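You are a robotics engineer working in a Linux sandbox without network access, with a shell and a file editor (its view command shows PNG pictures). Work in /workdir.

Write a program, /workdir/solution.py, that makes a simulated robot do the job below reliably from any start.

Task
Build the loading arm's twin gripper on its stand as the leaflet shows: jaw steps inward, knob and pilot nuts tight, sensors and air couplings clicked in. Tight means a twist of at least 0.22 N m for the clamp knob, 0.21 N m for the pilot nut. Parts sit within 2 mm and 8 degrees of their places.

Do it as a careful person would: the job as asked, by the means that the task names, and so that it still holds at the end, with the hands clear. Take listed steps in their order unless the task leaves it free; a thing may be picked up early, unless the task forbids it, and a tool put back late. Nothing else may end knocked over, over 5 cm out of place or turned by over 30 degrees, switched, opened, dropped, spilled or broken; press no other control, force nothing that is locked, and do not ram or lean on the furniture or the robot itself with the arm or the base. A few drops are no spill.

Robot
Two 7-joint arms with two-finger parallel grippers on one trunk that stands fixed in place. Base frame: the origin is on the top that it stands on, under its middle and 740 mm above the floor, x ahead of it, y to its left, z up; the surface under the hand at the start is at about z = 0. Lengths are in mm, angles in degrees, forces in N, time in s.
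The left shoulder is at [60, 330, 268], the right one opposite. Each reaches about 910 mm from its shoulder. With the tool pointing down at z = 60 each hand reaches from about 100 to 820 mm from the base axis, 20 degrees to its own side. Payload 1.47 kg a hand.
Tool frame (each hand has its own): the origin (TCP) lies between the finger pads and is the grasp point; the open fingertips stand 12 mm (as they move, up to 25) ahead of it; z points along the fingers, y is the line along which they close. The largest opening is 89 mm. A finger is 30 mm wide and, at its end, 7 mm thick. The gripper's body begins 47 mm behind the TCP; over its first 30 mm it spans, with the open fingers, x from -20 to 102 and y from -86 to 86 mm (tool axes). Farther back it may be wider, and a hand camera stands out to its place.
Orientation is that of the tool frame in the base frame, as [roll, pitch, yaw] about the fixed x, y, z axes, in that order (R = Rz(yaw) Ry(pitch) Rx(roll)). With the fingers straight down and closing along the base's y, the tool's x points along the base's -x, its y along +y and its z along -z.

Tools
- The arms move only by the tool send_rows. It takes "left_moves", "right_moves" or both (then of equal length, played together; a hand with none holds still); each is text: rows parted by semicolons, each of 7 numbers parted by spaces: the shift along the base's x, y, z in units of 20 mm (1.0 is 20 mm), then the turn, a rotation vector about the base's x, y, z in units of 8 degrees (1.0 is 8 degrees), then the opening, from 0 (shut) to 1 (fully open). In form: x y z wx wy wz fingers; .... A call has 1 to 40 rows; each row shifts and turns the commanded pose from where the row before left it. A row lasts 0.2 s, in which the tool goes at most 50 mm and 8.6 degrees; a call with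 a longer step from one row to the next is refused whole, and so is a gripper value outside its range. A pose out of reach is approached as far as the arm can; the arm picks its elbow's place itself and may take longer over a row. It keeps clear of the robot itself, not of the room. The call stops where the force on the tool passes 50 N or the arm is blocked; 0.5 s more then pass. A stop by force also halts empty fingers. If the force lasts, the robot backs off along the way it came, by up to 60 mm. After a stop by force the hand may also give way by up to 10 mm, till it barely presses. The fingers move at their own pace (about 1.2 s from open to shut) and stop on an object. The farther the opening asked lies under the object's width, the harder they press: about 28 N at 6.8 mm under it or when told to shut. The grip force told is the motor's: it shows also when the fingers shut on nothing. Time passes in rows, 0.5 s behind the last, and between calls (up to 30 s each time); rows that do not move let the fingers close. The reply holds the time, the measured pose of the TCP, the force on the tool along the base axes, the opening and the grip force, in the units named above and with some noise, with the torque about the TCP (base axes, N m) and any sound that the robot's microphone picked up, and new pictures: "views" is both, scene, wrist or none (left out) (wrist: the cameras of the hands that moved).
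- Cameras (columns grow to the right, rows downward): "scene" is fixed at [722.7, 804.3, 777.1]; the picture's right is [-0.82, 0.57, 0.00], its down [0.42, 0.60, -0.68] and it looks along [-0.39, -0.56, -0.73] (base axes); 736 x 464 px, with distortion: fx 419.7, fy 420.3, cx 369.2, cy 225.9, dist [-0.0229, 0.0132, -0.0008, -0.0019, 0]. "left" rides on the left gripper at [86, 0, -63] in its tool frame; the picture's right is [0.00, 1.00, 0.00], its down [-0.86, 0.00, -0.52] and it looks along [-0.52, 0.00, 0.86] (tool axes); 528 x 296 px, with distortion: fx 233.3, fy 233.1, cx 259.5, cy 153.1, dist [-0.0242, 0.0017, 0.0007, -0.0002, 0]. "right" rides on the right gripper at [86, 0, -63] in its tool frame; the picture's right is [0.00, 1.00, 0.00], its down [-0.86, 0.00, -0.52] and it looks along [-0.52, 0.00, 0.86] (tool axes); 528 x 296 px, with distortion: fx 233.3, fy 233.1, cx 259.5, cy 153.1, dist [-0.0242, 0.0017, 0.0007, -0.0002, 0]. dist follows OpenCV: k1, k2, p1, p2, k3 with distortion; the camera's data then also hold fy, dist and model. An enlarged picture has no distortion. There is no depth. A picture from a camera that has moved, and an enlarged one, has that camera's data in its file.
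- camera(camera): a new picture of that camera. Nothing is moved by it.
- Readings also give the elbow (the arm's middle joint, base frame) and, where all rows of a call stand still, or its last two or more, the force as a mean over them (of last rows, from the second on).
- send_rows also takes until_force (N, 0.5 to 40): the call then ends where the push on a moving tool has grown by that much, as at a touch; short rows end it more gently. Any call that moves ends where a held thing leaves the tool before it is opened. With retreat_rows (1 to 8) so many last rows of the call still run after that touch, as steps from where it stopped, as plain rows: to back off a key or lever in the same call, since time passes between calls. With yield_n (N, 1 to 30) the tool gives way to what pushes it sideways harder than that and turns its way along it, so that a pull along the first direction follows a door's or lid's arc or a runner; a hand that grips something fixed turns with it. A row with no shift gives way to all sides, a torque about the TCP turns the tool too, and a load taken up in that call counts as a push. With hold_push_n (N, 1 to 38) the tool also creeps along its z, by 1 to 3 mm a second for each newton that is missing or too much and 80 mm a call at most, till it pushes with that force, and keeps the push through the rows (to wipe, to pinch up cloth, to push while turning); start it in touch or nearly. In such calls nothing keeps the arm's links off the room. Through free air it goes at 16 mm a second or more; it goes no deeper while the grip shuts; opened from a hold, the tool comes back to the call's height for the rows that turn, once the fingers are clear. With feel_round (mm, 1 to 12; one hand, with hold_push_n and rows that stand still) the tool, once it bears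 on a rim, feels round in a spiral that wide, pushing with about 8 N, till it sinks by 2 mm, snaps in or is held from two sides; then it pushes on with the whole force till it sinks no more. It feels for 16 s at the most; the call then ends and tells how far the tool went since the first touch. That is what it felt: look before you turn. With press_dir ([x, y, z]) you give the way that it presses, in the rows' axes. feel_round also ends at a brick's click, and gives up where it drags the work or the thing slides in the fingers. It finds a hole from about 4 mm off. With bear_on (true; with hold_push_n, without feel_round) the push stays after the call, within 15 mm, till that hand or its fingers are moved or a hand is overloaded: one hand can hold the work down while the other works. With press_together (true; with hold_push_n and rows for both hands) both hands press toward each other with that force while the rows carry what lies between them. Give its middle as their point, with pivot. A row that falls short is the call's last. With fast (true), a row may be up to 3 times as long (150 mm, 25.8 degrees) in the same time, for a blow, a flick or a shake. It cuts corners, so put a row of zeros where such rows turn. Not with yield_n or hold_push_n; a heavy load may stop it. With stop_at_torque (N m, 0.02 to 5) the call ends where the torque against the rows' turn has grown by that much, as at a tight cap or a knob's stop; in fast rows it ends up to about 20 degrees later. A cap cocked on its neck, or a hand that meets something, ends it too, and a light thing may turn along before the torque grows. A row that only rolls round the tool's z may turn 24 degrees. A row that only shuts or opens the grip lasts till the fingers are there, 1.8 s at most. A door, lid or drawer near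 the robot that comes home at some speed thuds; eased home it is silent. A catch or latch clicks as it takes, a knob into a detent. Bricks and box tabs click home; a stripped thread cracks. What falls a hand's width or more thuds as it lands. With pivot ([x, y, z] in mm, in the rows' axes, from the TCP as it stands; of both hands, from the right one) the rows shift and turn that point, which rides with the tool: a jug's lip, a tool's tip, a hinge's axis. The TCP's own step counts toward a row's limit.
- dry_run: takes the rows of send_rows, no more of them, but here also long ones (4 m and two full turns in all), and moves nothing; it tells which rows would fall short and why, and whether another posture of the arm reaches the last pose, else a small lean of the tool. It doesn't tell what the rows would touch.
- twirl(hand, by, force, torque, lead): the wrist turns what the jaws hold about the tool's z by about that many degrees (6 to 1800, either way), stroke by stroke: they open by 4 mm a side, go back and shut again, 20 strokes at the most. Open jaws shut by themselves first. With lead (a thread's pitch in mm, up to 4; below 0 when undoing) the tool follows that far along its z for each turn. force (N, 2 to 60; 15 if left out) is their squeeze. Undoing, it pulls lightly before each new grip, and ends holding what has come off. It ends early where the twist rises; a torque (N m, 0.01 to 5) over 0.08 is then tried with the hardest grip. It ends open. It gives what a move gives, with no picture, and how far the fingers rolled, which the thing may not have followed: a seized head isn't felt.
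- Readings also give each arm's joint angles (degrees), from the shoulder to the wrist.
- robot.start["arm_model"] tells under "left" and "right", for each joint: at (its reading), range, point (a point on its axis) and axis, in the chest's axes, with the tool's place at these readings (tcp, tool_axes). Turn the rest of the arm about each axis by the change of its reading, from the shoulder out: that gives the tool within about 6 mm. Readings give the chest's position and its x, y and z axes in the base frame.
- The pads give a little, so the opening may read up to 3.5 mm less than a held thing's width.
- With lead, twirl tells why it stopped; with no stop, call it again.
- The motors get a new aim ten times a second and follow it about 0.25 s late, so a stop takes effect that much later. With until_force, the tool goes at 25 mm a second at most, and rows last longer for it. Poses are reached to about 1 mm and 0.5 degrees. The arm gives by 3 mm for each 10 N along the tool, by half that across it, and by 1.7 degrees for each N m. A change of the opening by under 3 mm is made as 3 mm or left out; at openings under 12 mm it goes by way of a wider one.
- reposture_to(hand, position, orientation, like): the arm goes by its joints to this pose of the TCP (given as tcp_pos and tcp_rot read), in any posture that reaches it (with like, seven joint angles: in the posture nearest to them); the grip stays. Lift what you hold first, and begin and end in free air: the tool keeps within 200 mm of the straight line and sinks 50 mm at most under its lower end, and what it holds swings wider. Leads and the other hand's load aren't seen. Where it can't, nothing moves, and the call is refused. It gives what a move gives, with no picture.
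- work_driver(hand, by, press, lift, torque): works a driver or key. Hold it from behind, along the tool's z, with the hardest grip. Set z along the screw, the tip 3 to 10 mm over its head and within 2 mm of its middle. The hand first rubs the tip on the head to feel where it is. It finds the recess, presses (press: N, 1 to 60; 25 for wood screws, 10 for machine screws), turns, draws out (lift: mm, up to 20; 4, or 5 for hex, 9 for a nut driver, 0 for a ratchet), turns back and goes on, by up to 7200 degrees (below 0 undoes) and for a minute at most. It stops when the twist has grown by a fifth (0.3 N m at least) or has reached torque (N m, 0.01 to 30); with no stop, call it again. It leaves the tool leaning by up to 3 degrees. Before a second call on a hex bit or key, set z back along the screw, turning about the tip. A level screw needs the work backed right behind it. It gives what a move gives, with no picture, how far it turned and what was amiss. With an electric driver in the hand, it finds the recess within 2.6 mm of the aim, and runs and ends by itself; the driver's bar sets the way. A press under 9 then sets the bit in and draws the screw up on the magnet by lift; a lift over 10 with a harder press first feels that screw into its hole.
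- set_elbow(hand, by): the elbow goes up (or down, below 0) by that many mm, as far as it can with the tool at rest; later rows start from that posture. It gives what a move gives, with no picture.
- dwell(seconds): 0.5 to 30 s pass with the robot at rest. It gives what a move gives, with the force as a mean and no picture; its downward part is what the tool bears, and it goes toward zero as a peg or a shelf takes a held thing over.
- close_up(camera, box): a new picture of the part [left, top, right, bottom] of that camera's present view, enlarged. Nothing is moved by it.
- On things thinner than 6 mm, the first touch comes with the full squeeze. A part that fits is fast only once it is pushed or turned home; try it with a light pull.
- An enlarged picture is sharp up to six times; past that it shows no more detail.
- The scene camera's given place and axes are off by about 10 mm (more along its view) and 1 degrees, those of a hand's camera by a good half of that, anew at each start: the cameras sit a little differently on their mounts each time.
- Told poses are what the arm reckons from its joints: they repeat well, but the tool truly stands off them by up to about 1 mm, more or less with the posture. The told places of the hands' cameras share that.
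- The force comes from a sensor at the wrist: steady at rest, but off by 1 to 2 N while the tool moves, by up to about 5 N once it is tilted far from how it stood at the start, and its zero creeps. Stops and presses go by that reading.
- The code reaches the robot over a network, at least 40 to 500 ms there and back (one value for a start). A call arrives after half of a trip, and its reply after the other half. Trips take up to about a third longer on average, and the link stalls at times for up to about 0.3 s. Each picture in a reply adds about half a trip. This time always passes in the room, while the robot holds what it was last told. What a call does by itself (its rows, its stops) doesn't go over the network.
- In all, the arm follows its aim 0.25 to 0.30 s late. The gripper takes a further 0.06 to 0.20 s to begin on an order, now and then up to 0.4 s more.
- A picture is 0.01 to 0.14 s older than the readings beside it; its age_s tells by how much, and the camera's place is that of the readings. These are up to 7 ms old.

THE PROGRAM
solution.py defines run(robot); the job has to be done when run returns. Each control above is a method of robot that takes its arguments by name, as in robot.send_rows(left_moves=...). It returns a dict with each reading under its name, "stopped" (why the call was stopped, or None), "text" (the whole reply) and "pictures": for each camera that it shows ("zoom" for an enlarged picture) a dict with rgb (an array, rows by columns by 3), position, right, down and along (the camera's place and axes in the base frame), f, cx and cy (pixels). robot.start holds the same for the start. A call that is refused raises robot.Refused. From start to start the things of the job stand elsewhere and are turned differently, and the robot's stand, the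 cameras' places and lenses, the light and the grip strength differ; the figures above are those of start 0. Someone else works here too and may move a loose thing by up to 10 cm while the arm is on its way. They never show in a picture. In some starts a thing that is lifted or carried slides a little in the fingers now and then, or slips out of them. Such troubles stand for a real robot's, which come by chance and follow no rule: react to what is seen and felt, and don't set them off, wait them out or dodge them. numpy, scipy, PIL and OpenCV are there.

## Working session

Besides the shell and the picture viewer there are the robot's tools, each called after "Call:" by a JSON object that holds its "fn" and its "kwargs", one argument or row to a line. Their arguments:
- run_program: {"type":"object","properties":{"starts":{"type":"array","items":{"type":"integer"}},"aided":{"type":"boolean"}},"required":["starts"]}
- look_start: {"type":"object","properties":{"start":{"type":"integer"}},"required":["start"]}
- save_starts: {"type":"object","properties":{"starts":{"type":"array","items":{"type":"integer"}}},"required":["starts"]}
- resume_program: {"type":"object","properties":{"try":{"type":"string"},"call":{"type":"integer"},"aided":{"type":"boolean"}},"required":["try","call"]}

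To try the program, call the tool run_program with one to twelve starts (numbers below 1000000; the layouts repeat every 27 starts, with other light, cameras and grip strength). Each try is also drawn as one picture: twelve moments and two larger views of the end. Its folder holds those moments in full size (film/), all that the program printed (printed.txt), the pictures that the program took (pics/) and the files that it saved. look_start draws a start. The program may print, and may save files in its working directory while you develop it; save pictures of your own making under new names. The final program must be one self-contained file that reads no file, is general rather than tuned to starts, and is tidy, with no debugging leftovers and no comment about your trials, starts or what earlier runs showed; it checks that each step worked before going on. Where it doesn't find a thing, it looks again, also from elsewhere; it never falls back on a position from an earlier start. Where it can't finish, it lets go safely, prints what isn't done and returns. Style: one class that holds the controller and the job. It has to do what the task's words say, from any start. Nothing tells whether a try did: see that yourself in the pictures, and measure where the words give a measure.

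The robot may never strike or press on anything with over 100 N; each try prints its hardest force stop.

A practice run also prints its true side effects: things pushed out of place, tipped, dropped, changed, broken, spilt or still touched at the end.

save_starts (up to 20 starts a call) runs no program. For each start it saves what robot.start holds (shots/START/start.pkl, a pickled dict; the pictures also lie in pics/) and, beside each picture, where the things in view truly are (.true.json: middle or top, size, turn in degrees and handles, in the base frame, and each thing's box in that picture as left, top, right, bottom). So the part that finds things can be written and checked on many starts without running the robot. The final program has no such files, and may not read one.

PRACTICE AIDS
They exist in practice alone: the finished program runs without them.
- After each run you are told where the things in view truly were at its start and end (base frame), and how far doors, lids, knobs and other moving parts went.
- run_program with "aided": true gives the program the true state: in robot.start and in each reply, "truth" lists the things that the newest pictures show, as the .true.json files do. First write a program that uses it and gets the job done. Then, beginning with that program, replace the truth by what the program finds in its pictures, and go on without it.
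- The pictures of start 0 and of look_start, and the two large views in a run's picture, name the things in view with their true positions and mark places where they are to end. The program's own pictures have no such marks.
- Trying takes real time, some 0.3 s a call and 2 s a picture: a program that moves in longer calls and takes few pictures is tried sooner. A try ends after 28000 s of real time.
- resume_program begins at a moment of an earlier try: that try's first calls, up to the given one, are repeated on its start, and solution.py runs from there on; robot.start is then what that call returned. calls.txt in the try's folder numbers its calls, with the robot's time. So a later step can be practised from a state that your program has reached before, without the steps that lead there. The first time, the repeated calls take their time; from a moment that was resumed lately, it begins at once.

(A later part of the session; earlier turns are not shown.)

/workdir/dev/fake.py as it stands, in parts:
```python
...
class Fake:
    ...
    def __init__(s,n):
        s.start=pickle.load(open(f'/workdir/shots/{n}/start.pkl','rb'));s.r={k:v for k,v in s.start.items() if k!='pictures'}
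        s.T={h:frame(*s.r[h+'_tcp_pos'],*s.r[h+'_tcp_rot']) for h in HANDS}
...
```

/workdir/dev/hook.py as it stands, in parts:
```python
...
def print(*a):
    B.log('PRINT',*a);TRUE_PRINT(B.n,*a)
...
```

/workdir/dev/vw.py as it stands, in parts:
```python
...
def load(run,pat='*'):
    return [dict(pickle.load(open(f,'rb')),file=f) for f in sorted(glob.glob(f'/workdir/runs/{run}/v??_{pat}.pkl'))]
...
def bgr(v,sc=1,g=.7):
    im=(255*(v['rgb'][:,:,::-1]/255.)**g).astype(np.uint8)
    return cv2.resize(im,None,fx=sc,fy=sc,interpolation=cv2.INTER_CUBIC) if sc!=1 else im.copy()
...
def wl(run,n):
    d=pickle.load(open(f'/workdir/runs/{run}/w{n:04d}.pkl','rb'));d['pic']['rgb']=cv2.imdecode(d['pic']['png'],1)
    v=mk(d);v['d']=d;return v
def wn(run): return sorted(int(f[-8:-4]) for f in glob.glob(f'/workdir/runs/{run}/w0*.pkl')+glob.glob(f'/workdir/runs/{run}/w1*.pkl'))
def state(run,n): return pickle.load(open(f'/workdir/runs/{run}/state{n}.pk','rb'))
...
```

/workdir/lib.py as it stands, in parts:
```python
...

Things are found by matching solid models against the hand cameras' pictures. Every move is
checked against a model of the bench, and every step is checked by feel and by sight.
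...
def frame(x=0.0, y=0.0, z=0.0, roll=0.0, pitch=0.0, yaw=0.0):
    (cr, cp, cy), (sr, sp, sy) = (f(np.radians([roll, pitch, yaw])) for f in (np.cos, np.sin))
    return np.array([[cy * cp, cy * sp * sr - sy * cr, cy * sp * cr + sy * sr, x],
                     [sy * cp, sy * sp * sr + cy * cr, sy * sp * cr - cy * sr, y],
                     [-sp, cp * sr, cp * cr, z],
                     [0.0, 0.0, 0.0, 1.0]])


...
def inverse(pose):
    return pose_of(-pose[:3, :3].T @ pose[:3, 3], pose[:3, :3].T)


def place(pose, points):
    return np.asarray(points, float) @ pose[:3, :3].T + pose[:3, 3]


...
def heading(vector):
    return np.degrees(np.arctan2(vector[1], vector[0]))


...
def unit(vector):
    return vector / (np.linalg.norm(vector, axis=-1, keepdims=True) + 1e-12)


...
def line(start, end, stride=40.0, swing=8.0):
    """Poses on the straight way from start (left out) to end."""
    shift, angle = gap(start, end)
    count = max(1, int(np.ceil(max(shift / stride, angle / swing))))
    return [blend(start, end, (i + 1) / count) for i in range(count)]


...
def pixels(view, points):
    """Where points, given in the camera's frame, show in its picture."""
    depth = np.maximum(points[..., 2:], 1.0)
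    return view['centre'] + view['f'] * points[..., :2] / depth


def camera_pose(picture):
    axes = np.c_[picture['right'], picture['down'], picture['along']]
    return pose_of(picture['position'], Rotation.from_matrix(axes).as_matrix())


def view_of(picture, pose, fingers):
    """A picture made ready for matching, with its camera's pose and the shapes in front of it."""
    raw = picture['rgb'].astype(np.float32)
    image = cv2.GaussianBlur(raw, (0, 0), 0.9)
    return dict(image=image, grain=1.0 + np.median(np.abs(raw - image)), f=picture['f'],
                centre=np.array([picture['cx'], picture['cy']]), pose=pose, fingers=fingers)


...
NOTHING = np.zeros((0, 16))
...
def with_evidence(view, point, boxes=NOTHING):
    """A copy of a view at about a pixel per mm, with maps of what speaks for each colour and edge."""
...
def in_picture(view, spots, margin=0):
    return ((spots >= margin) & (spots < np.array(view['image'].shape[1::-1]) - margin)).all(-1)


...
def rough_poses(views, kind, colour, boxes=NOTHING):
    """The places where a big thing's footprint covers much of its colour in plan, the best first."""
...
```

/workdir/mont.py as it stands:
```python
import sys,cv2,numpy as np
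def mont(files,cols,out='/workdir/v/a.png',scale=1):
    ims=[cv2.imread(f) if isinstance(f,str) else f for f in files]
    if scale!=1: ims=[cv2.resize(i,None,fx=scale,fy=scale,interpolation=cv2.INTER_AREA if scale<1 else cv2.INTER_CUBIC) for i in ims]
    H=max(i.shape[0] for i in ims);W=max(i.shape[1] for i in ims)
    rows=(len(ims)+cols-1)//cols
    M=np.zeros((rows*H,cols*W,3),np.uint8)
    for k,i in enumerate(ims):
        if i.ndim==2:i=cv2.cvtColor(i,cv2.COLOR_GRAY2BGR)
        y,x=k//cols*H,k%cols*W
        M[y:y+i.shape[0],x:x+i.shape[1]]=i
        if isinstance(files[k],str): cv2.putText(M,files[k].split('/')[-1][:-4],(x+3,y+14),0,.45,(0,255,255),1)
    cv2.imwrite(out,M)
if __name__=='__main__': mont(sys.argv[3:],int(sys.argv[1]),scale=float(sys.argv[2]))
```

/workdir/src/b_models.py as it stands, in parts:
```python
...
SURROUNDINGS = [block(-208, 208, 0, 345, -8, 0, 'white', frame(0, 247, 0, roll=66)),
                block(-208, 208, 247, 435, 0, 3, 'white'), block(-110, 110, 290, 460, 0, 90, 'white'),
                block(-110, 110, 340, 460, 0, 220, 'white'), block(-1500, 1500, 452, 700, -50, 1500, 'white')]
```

View /workdir/v/a.png

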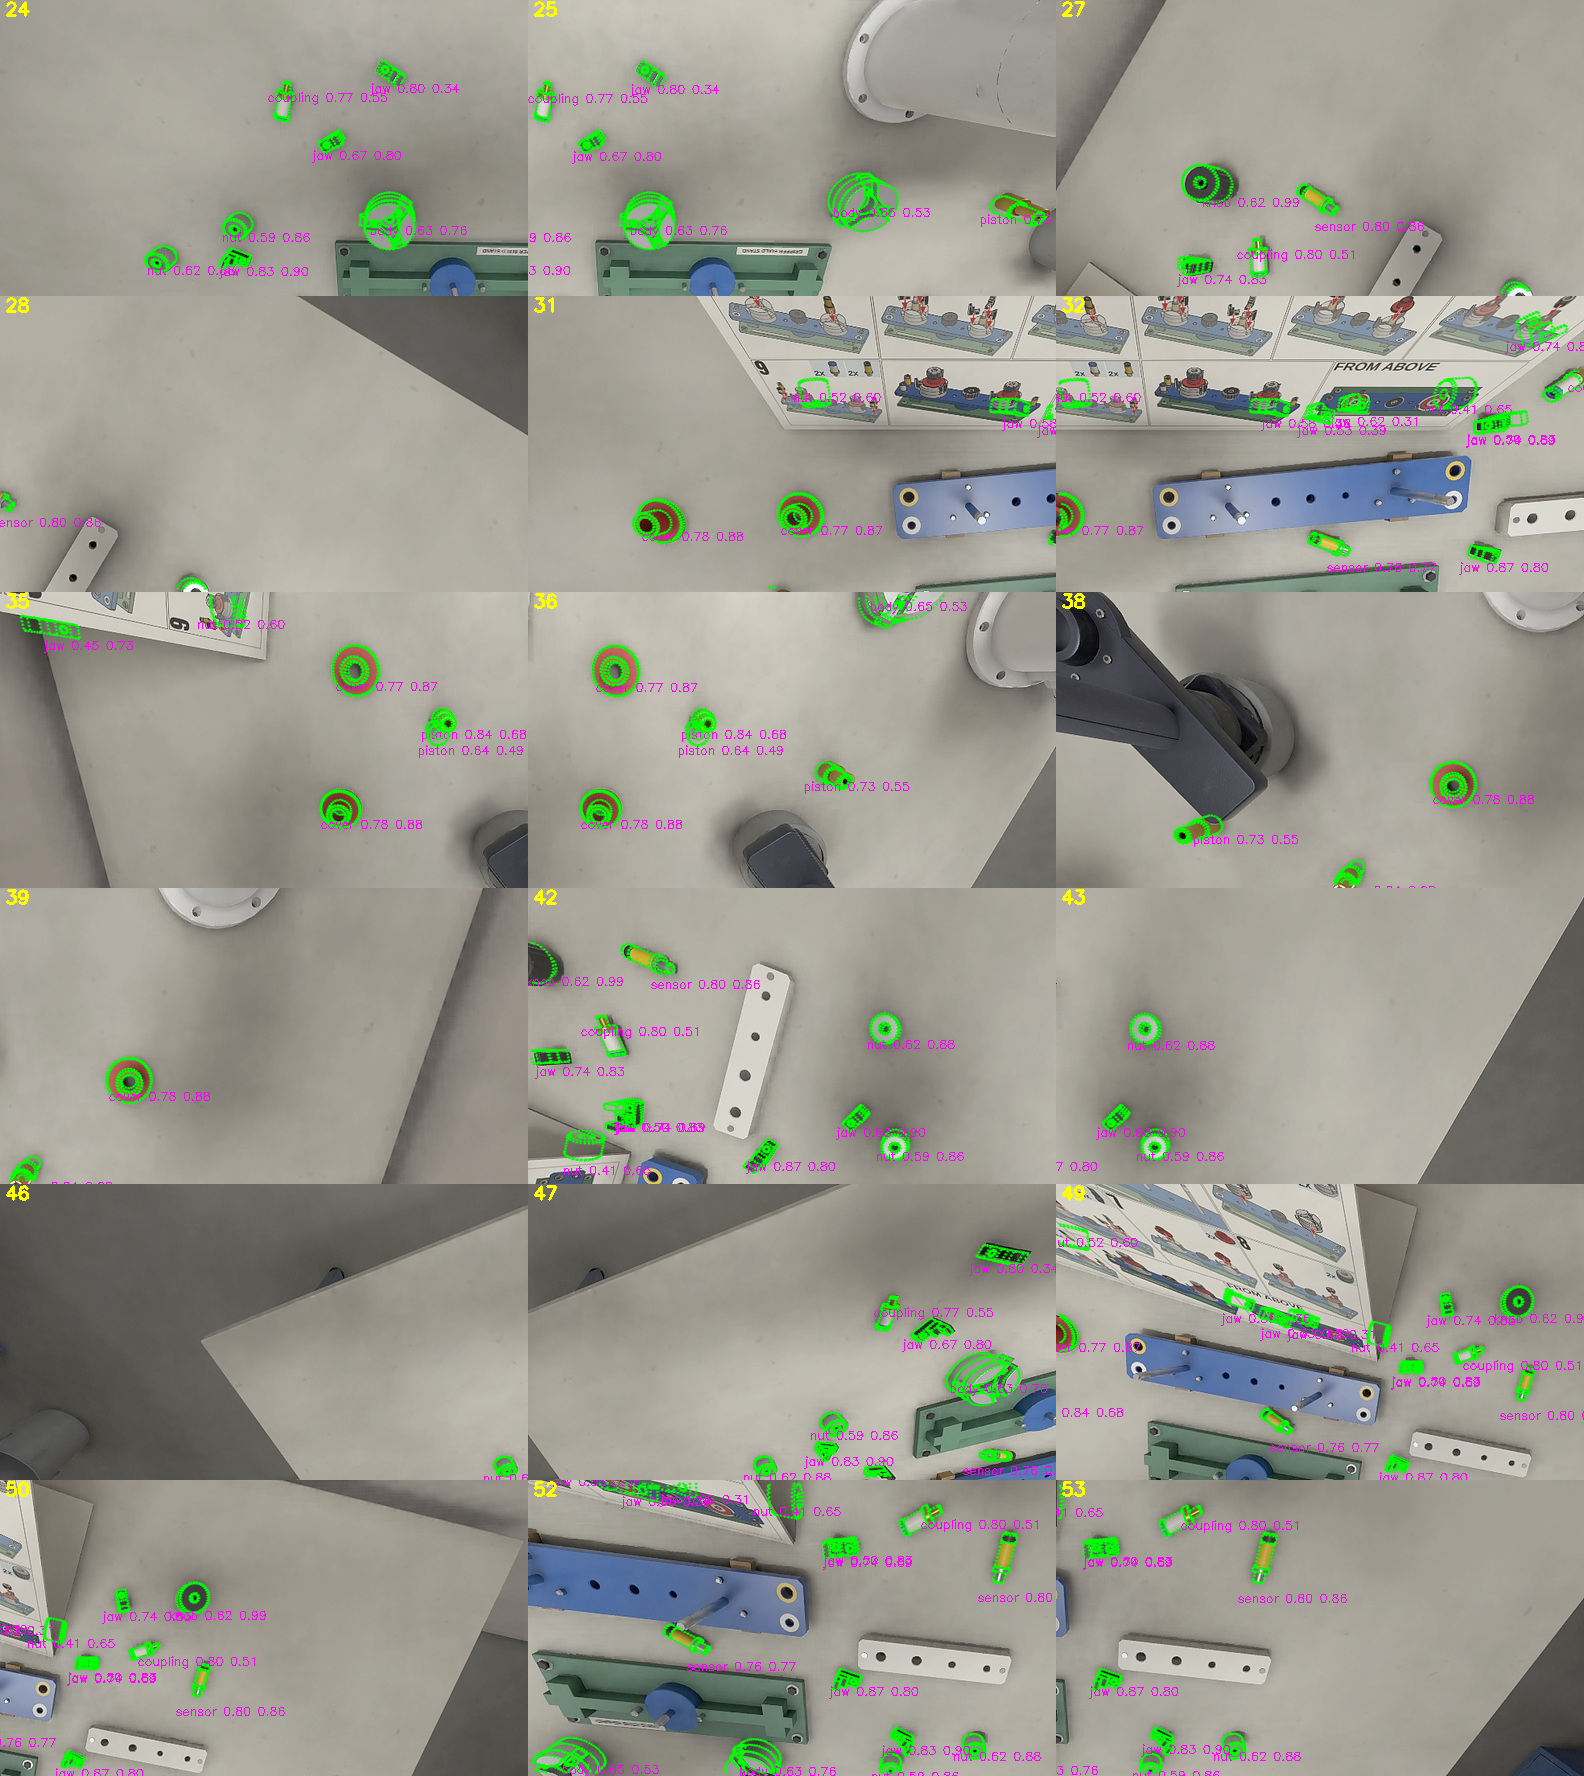

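```bash
cd /workdir; cat > /tmp/t.py <<'E'
from vw import *
from mont import mont
import json
ims=[]
for n in range(20):
    s=pickle.load(open(f'shots/{n}/start.pkl','rb'));p=s['pictures']['scene']
    v=view_of(p,camera_pose(p),NOTHING);v['rgb']=p['rgb']
    e=with_evidence(v,np.zeros(3))
    st=rough_poses([e],'stand','green')[0]
    im=bgr(v)
    for sol in SURROUNDINGS[:2]:
        c=place(st@sol['pose'],sol['corners'])
        q=pixels(v,place(inverse(v['pose']),c))
        cv2.polylines(im,[np.int32(q[4:])],True,(0,255,0),1)
    cv2.putText(im,'%d %s %d'%(n,st[:2,3],heading(st[:,0])),(5,15),0,.6,(0,255,255),2)
    ims.append(im)
    if n==0: print([t['name'] for t in json.load(open(f'shots/{n}/pics/000_scene.true.json'))['things']])
mont(ims,4,scale=.6)
E
./py /tmp/t.py
```

```text
['carrier bar', 'gripper body', 'wedge piston', 'jaw cover', 'stepped jaw', 'stepped jaw', 'stepped jaw', 'gripper body', 'wedge piston', 'jaw cover', 'stepped jaw', 'stepped jaw', 'stepped jaw', 'clamp knob', 'pilot nut', 'jaw sensor']
```

View /workdir/v/a.png

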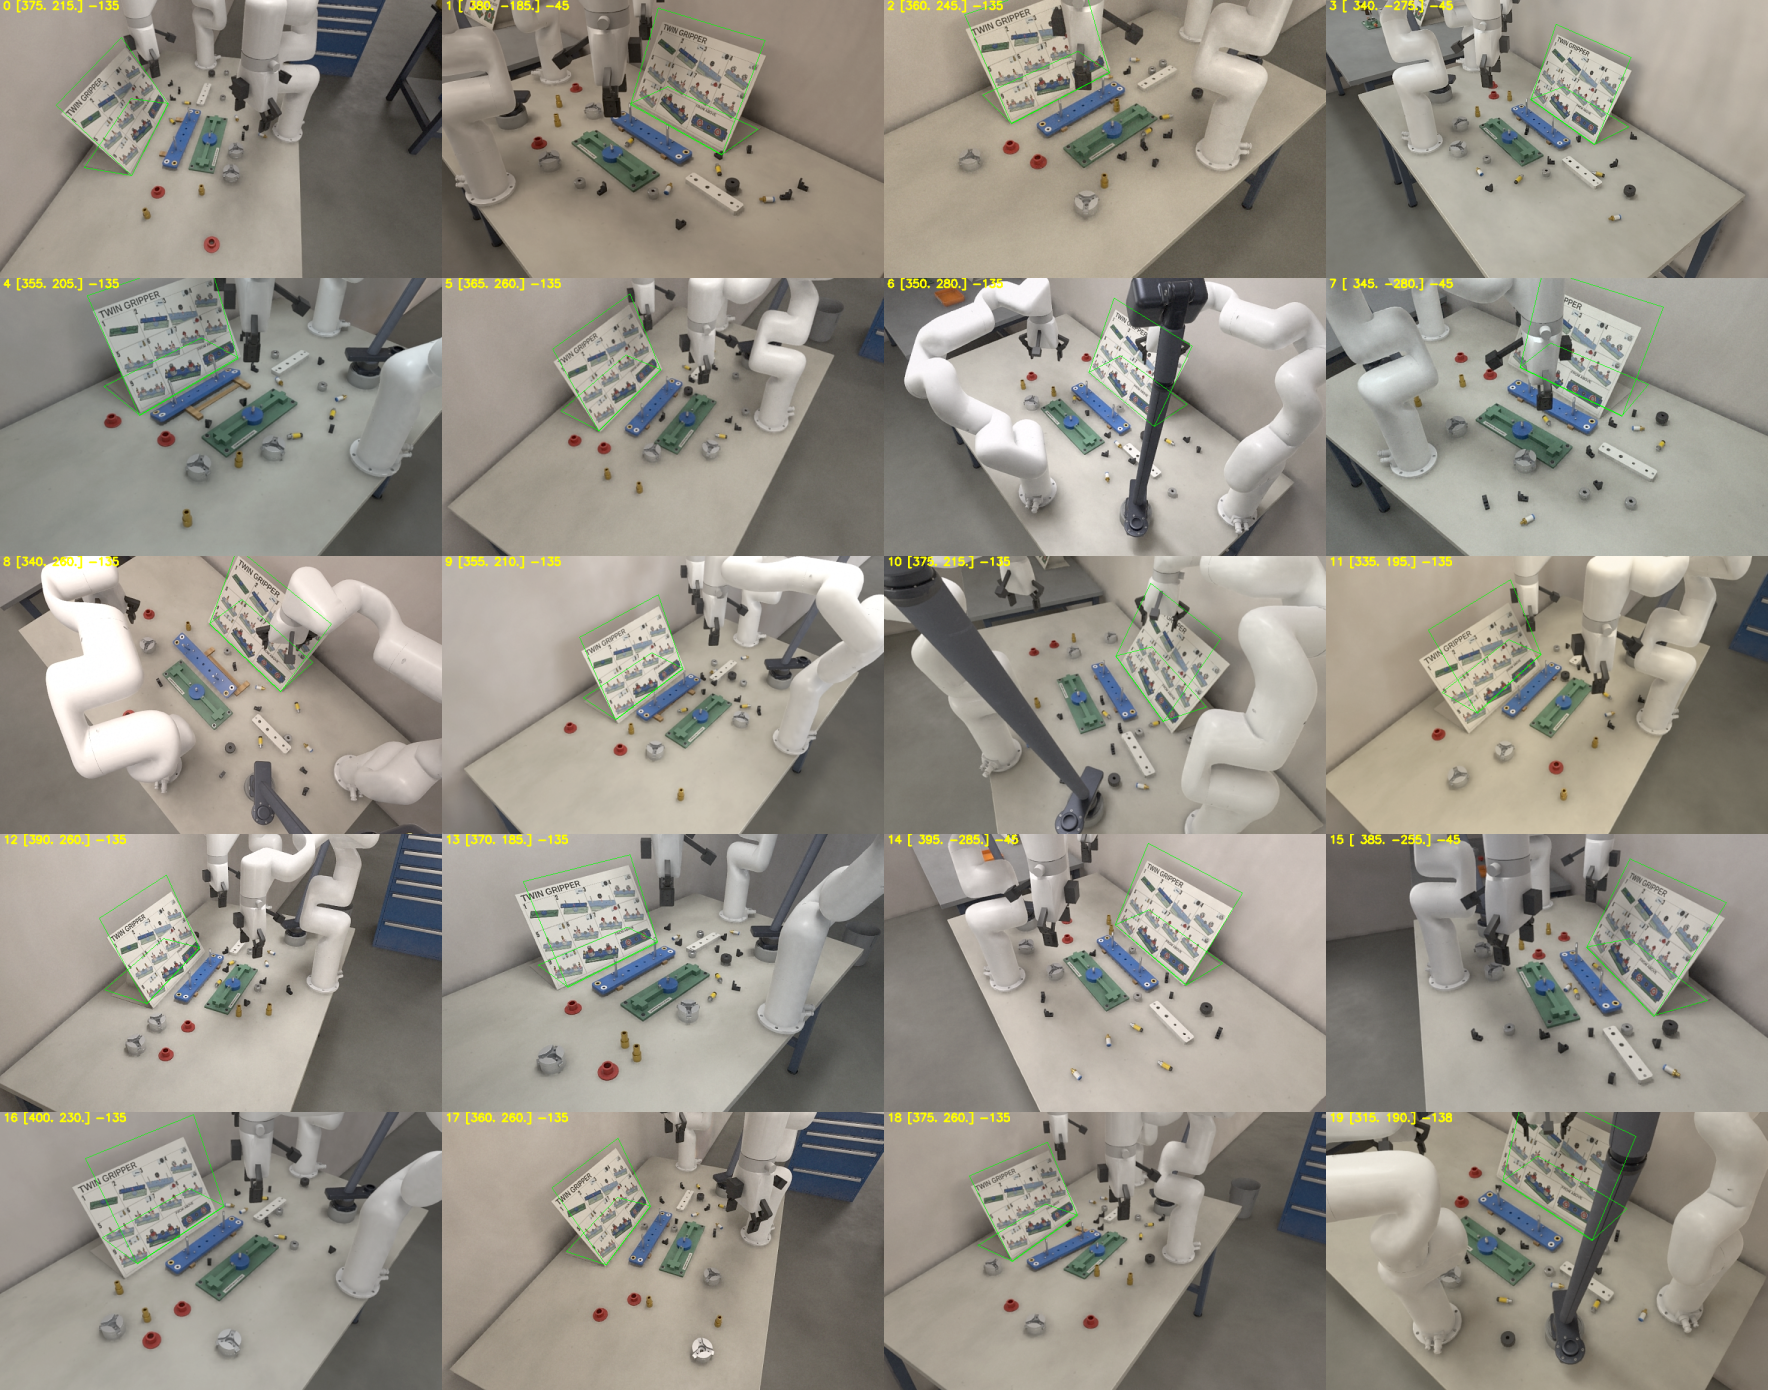

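```bash
cd /workdir; cat > /tmp/t.py <<'E'
from vw import *
from mont import mont
ims=[]
for n in range(20):
    s=pickle.load(open(f'shots/{n}/start.pkl','rb'));p=s['pictures']['scene']
    v=view_of(p,camera_pose(p),NOTHING);v['rgb']=p['rgb']
    e=with_evidence(v,np.zeros(3))
    st=rough_poses([e],'stand','green')[0]
    if n==0: print([k for k in p],p.get('dist'))
    u,w=np.meshgrid(np.arange(-800,900,4.),np.arange(650,-450,-4.))
    P=place(st,np.dstack([u,w,0*u]));L=place(inverse(v['pose']),P)
    x=L[...,:2]/np.maximum(L[...,2:],1);r2=(x**2).sum(-1,keepdims=True);d=p['dist']
    q=np.float32(v['centre']+v['f']*x*(1+d[0]*r2+d[1]*r2*r2))
    im=cv2.remap(bgr(v),q[...,0],q[...,1],cv2.INTER_LINEAR)
    for val in (247,452,-330): cv2.line(im,(0,int((650-val)/4)),(500,int((650-val)/4)),(0,255,0),1)
    for val in (-600,720): cv2.line(im,(int((val+800)/4),0),(int((val+800)/4),400),(0,255,0),1)
    cv2.putText(im,'%d %s %d'%(n,st[:2,3],heading(st[:,0])),(5,15),0,.6,(0,255,255),2)
    ims.append(im)
mont(ims,4)
E
./py /tmp/t.py
```

```text
['position', 'right', 'down', 'along', 'f', 'cx', 'cy', 'fy', 'dist', 'model', 'age_s', 'rgb'] [-0.02  0.01 -0.   -0.    0.  ]
```

View /workdir/v/a.png

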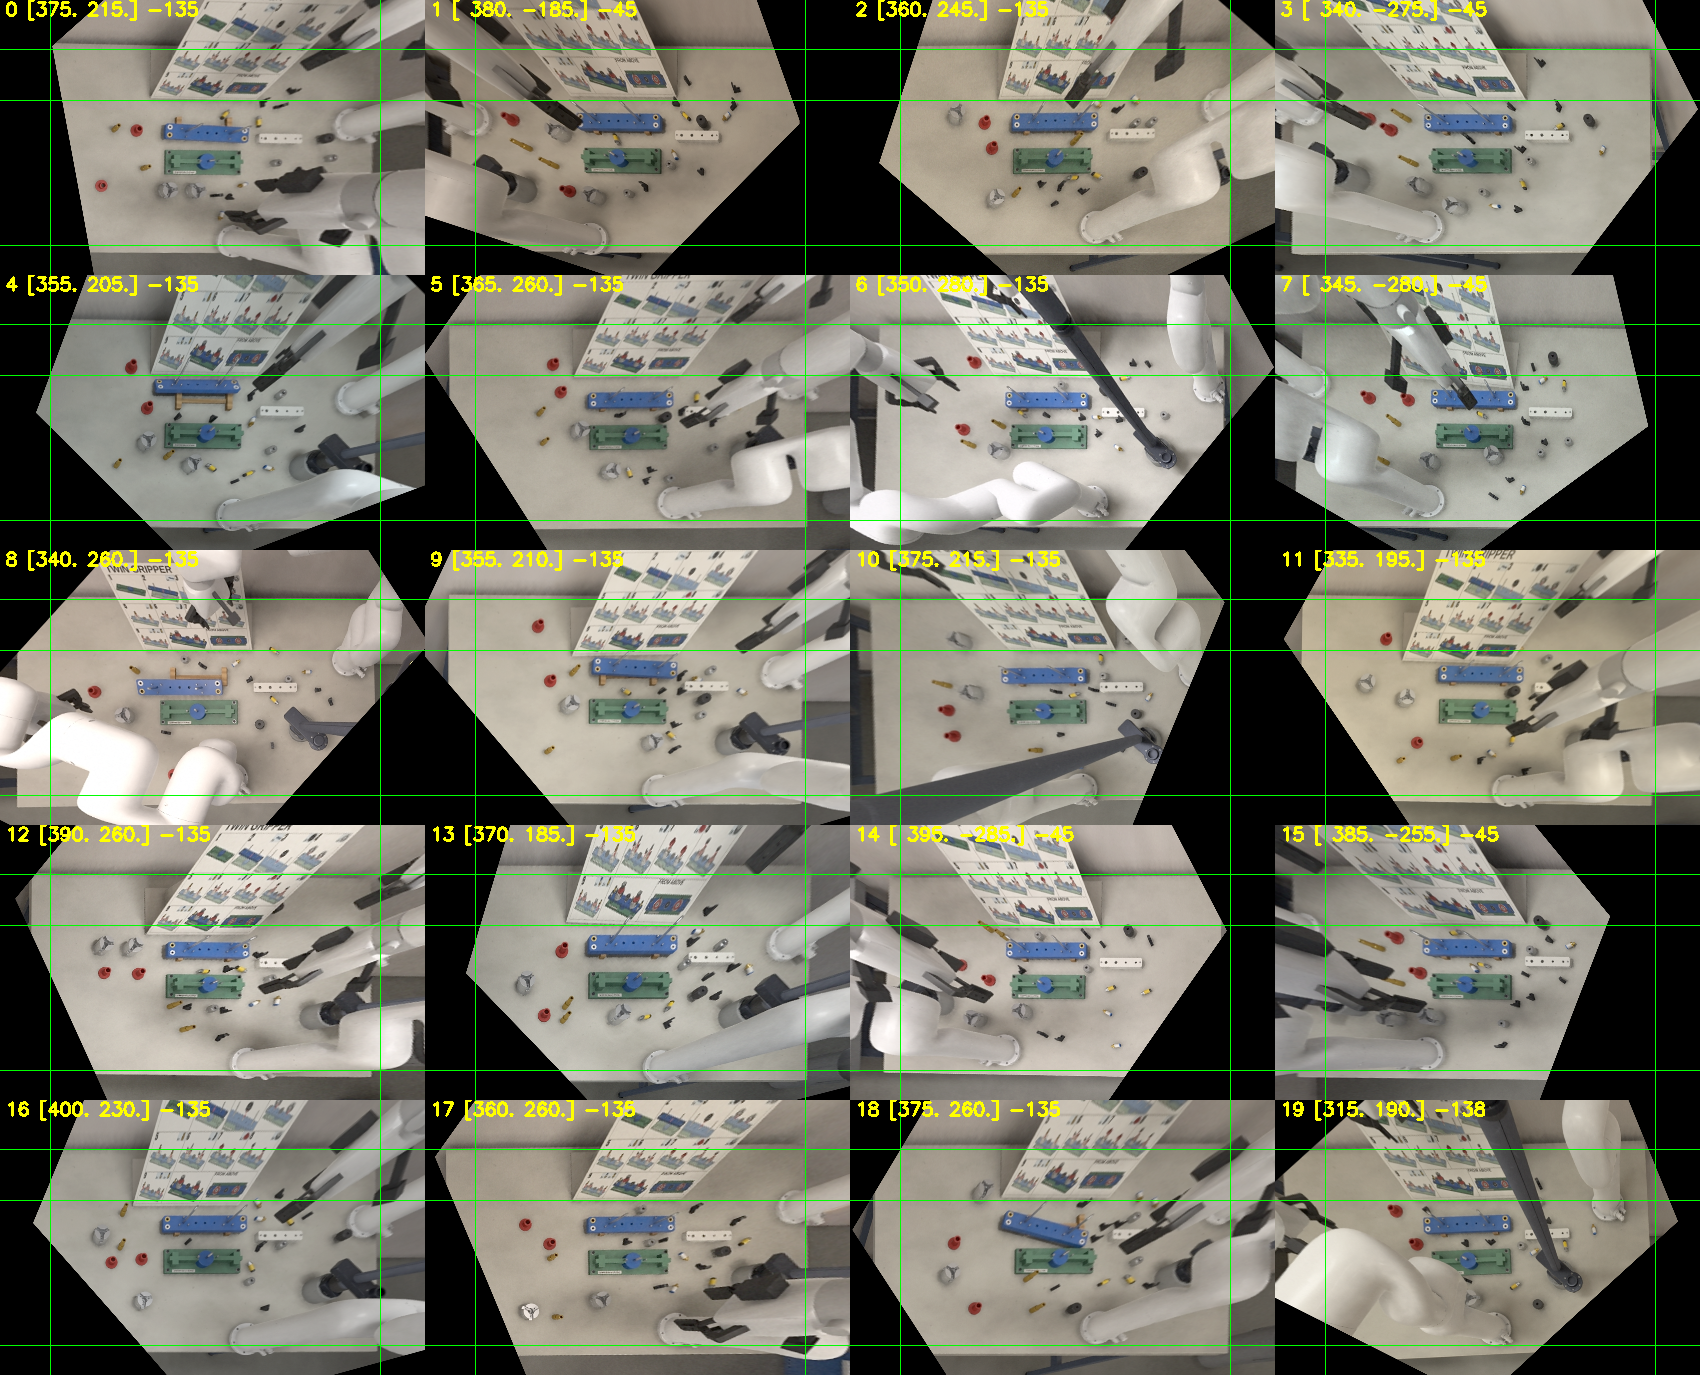

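```bash
cd /workdir; cat > /tmp/t.py <<'E'
from vw import *
from mont import mont
ims=[]
def rect(v,pose,dist=None):
    u,w=np.meshgrid(np.arange(-260,260,.7),np.arange(370,-30,-.7))
    L=place(inverse(v['pose'])@pose,np.dstack([u,w,0*u]))
    x=L[...,:2]/np.maximum(L[...,2:],1);r2=(x**2).sum(-1,keepdims=True);d=dist or [0,0]
    q=np.float32(v['centre']+v['f']*x*(1+d[0]*r2+d[1]*r2*r2))
    im=cv2.remap(bgr(v),q[...,0],q[...,1],cv2.INTER_CUBIC)
    for a in range(-250,251,50): cv2.putText(im,'|%d'%a,(int((a+260)/.7)-2,565),0,.35,(255,0,0),1)
    for a in range(0,351,50): cv2.putText(im,'-%d'%a,(0,int((370-a)/.7)+4),0,.35,(255,0,0),1)
    return im
for n in (13,17):
    s=pickle.load(open(f'shots/{n}/start.pkl','rb'));p=s['pictures']['scene']
    v=view_of(p,camera_pose(p),NOTHING);v['rgb']=p['rgb']
    st=rough_poses([with_evidence(v,np.zeros(3))],'stand','green')[0]
    ims.append(rect(v,st@frame(0,252,0,roll=66),list(p['dist'])))
run='009_start1';st=state(run,50)
c=[]
for n in wn(run):
    if 20<n<=83:
        v=wl(run,n);P=place(inverse(v['pose'])@st['bench']@frame(0,252,0,roll=66),[[x,y,0] for x in range(-200,201,50) for y in range(0,330,50)])
        c.append(((in_picture(v,pixels(v,P))&(P[:,2]>20)).sum(),n))
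c.sort(reverse=True);print(c[:4])
for _,n in c[:2]: ims.append(rect(wl(run,n),st['bench']@frame(0,252,0,roll=66)))
mont(ims,2)
E
./py /tmp/t.py
```

```text
[(np.int64(28), 64), (np.int64(20), 63), (np.int64(14), 45), (np.int64(12), 79)]
```

View /workdir/v/a.png

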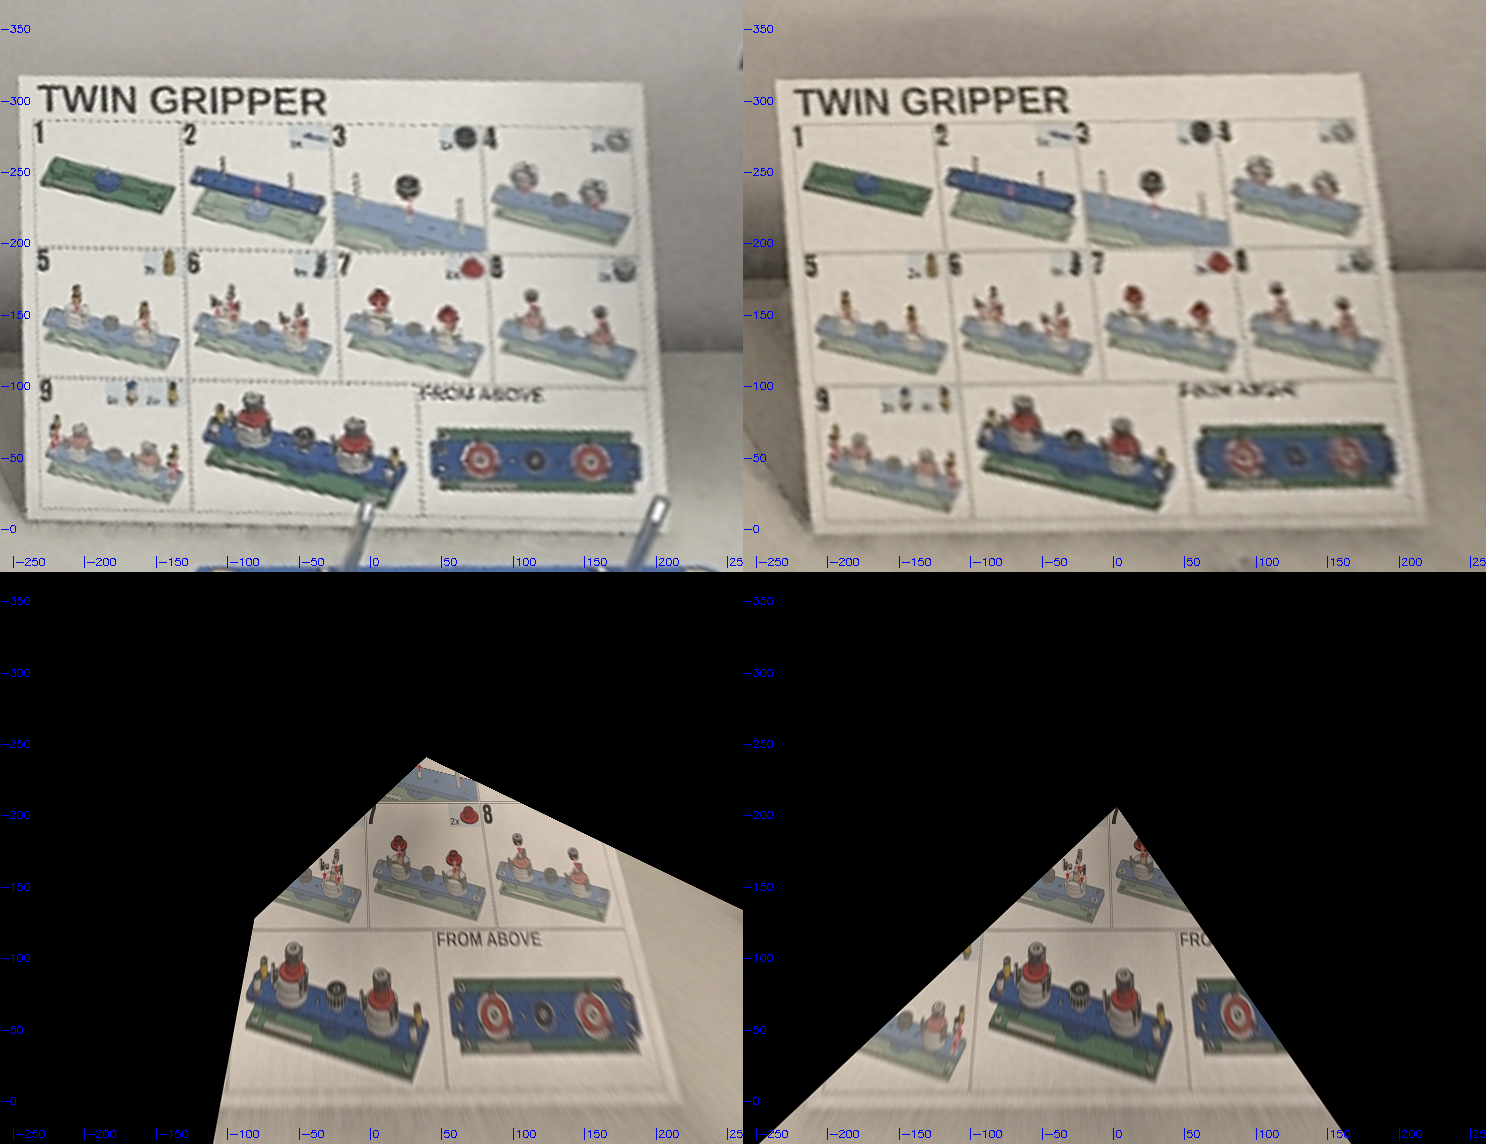

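```bash
cd /workdir; cat > /tmp/t.py <<'E'
from vw import *
from mont import mont
from scipy.optimize import least_squares
# corners picked in the rectified pictures (plane at 252, 66 deg) -> rays -> fit a rectangle
obs=[]
def rays(v,pose,pts):
    P=place(pose,[(x*.7-260,370-y*.7,0) for x,y in pts]);return v['pose'][:3,3],unit(P-v['pose'][:3,3])
for n,pts in ((13,[(28,520),(668,535),(642,83),(19,76)]),(17,[(815-743,534),(1428-743,526),(1360-743,73),(776-743,80)])):
    s=pickle.load(open(f'shots/{n}/start.pkl','rb'));p=s['pictures']['scene']
    v=view_of(p,camera_pose(p),NOTHING);v['rgb']=p['rgb']
    st=rough_poses([with_evidence(v,np.zeros(3))],'stand','green')[0]
    o,r=rays(v,st@frame(0,252,0,roll=66),pts)
    def f(x):
        C=place(st@frame(x[0],x[1],0,yaw=x[2])@frame(roll=x[3]),[(-x[4],0,0),(x[4],0,0),(x[4],x[5],0),(-x[4],x[5],0)])
        return ((unit(C-o)-r)*800).ravel()
    q=least_squares(f,[0,250,0,60,215,330]);print(n,q.x,q.cost)
run='009_start1';st=state(run,50)
for slope in (56,58,60,62):
  ims=[]
def rect(v,pose,dist=None):
    u,w=np.meshgrid(np.arange(-260,260,.7),np.arange(370,-30,-.7))
    L=place(inverse(v['pose'])@pose,np.dstack([u,w,0*u]))
    q=np.float32(pixels(v,L))
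    im=cv2.remap(bgr(v),q[...,0],q[...,1],cv2.INTER_CUBIC)
    for a in range(-250,251,50): cv2.putText(im,'|%d'%a,(int((a+260)/.7)-2,565),0,.35,(255,0,0),1)
    for a in range(0,351,50): cv2.putText(im,'-%d'%a,(0,int((370-a)/.7)+4),0,.35,(255,0,0),1)
    return im
ims=[]
for run,k in (('009_start1',50),('009_start8',50)):
  st=state(run,k);M=np.zeros((572,743,3),np.uint8)
  c=[]
  for n in wn(run):
    if 20<n<=215:
        v=wl(run,n);P=place(inverse(v['pose'])@st['bench']@frame(0,250,0,roll=60),[[x,y,0] for x in range(-200,201,50) for y in range(0,330,50)])
        c.append(((in_picture(v,pixels(v,P))&(P[:,2]>20)).sum(),n))
  c.sort(reverse=True);print(c[:4])
  for _,n in c[:2]: ims.append(rect(wl(run,n),st['bench']@frame(0,250,0,roll=60)))
mont(ims,2)
E
./py /tmp/t.py
```

```text
13 [-17.36 253.31  -2.05  60.39 220.59 317.44] 0.19551984755880294
17 [  4.97 251.16   0.84  59.07 217.26 309.48] 0.274708173205666
[(np.int64(26), 64), (np.int64(17), 63), (np.int64(13), 45), (np.int64(11), 79)]
[(np.int64(29), 184), (np.int64(26), 53), (np.int64(24), 177), (np.int64(24), 98)]
```

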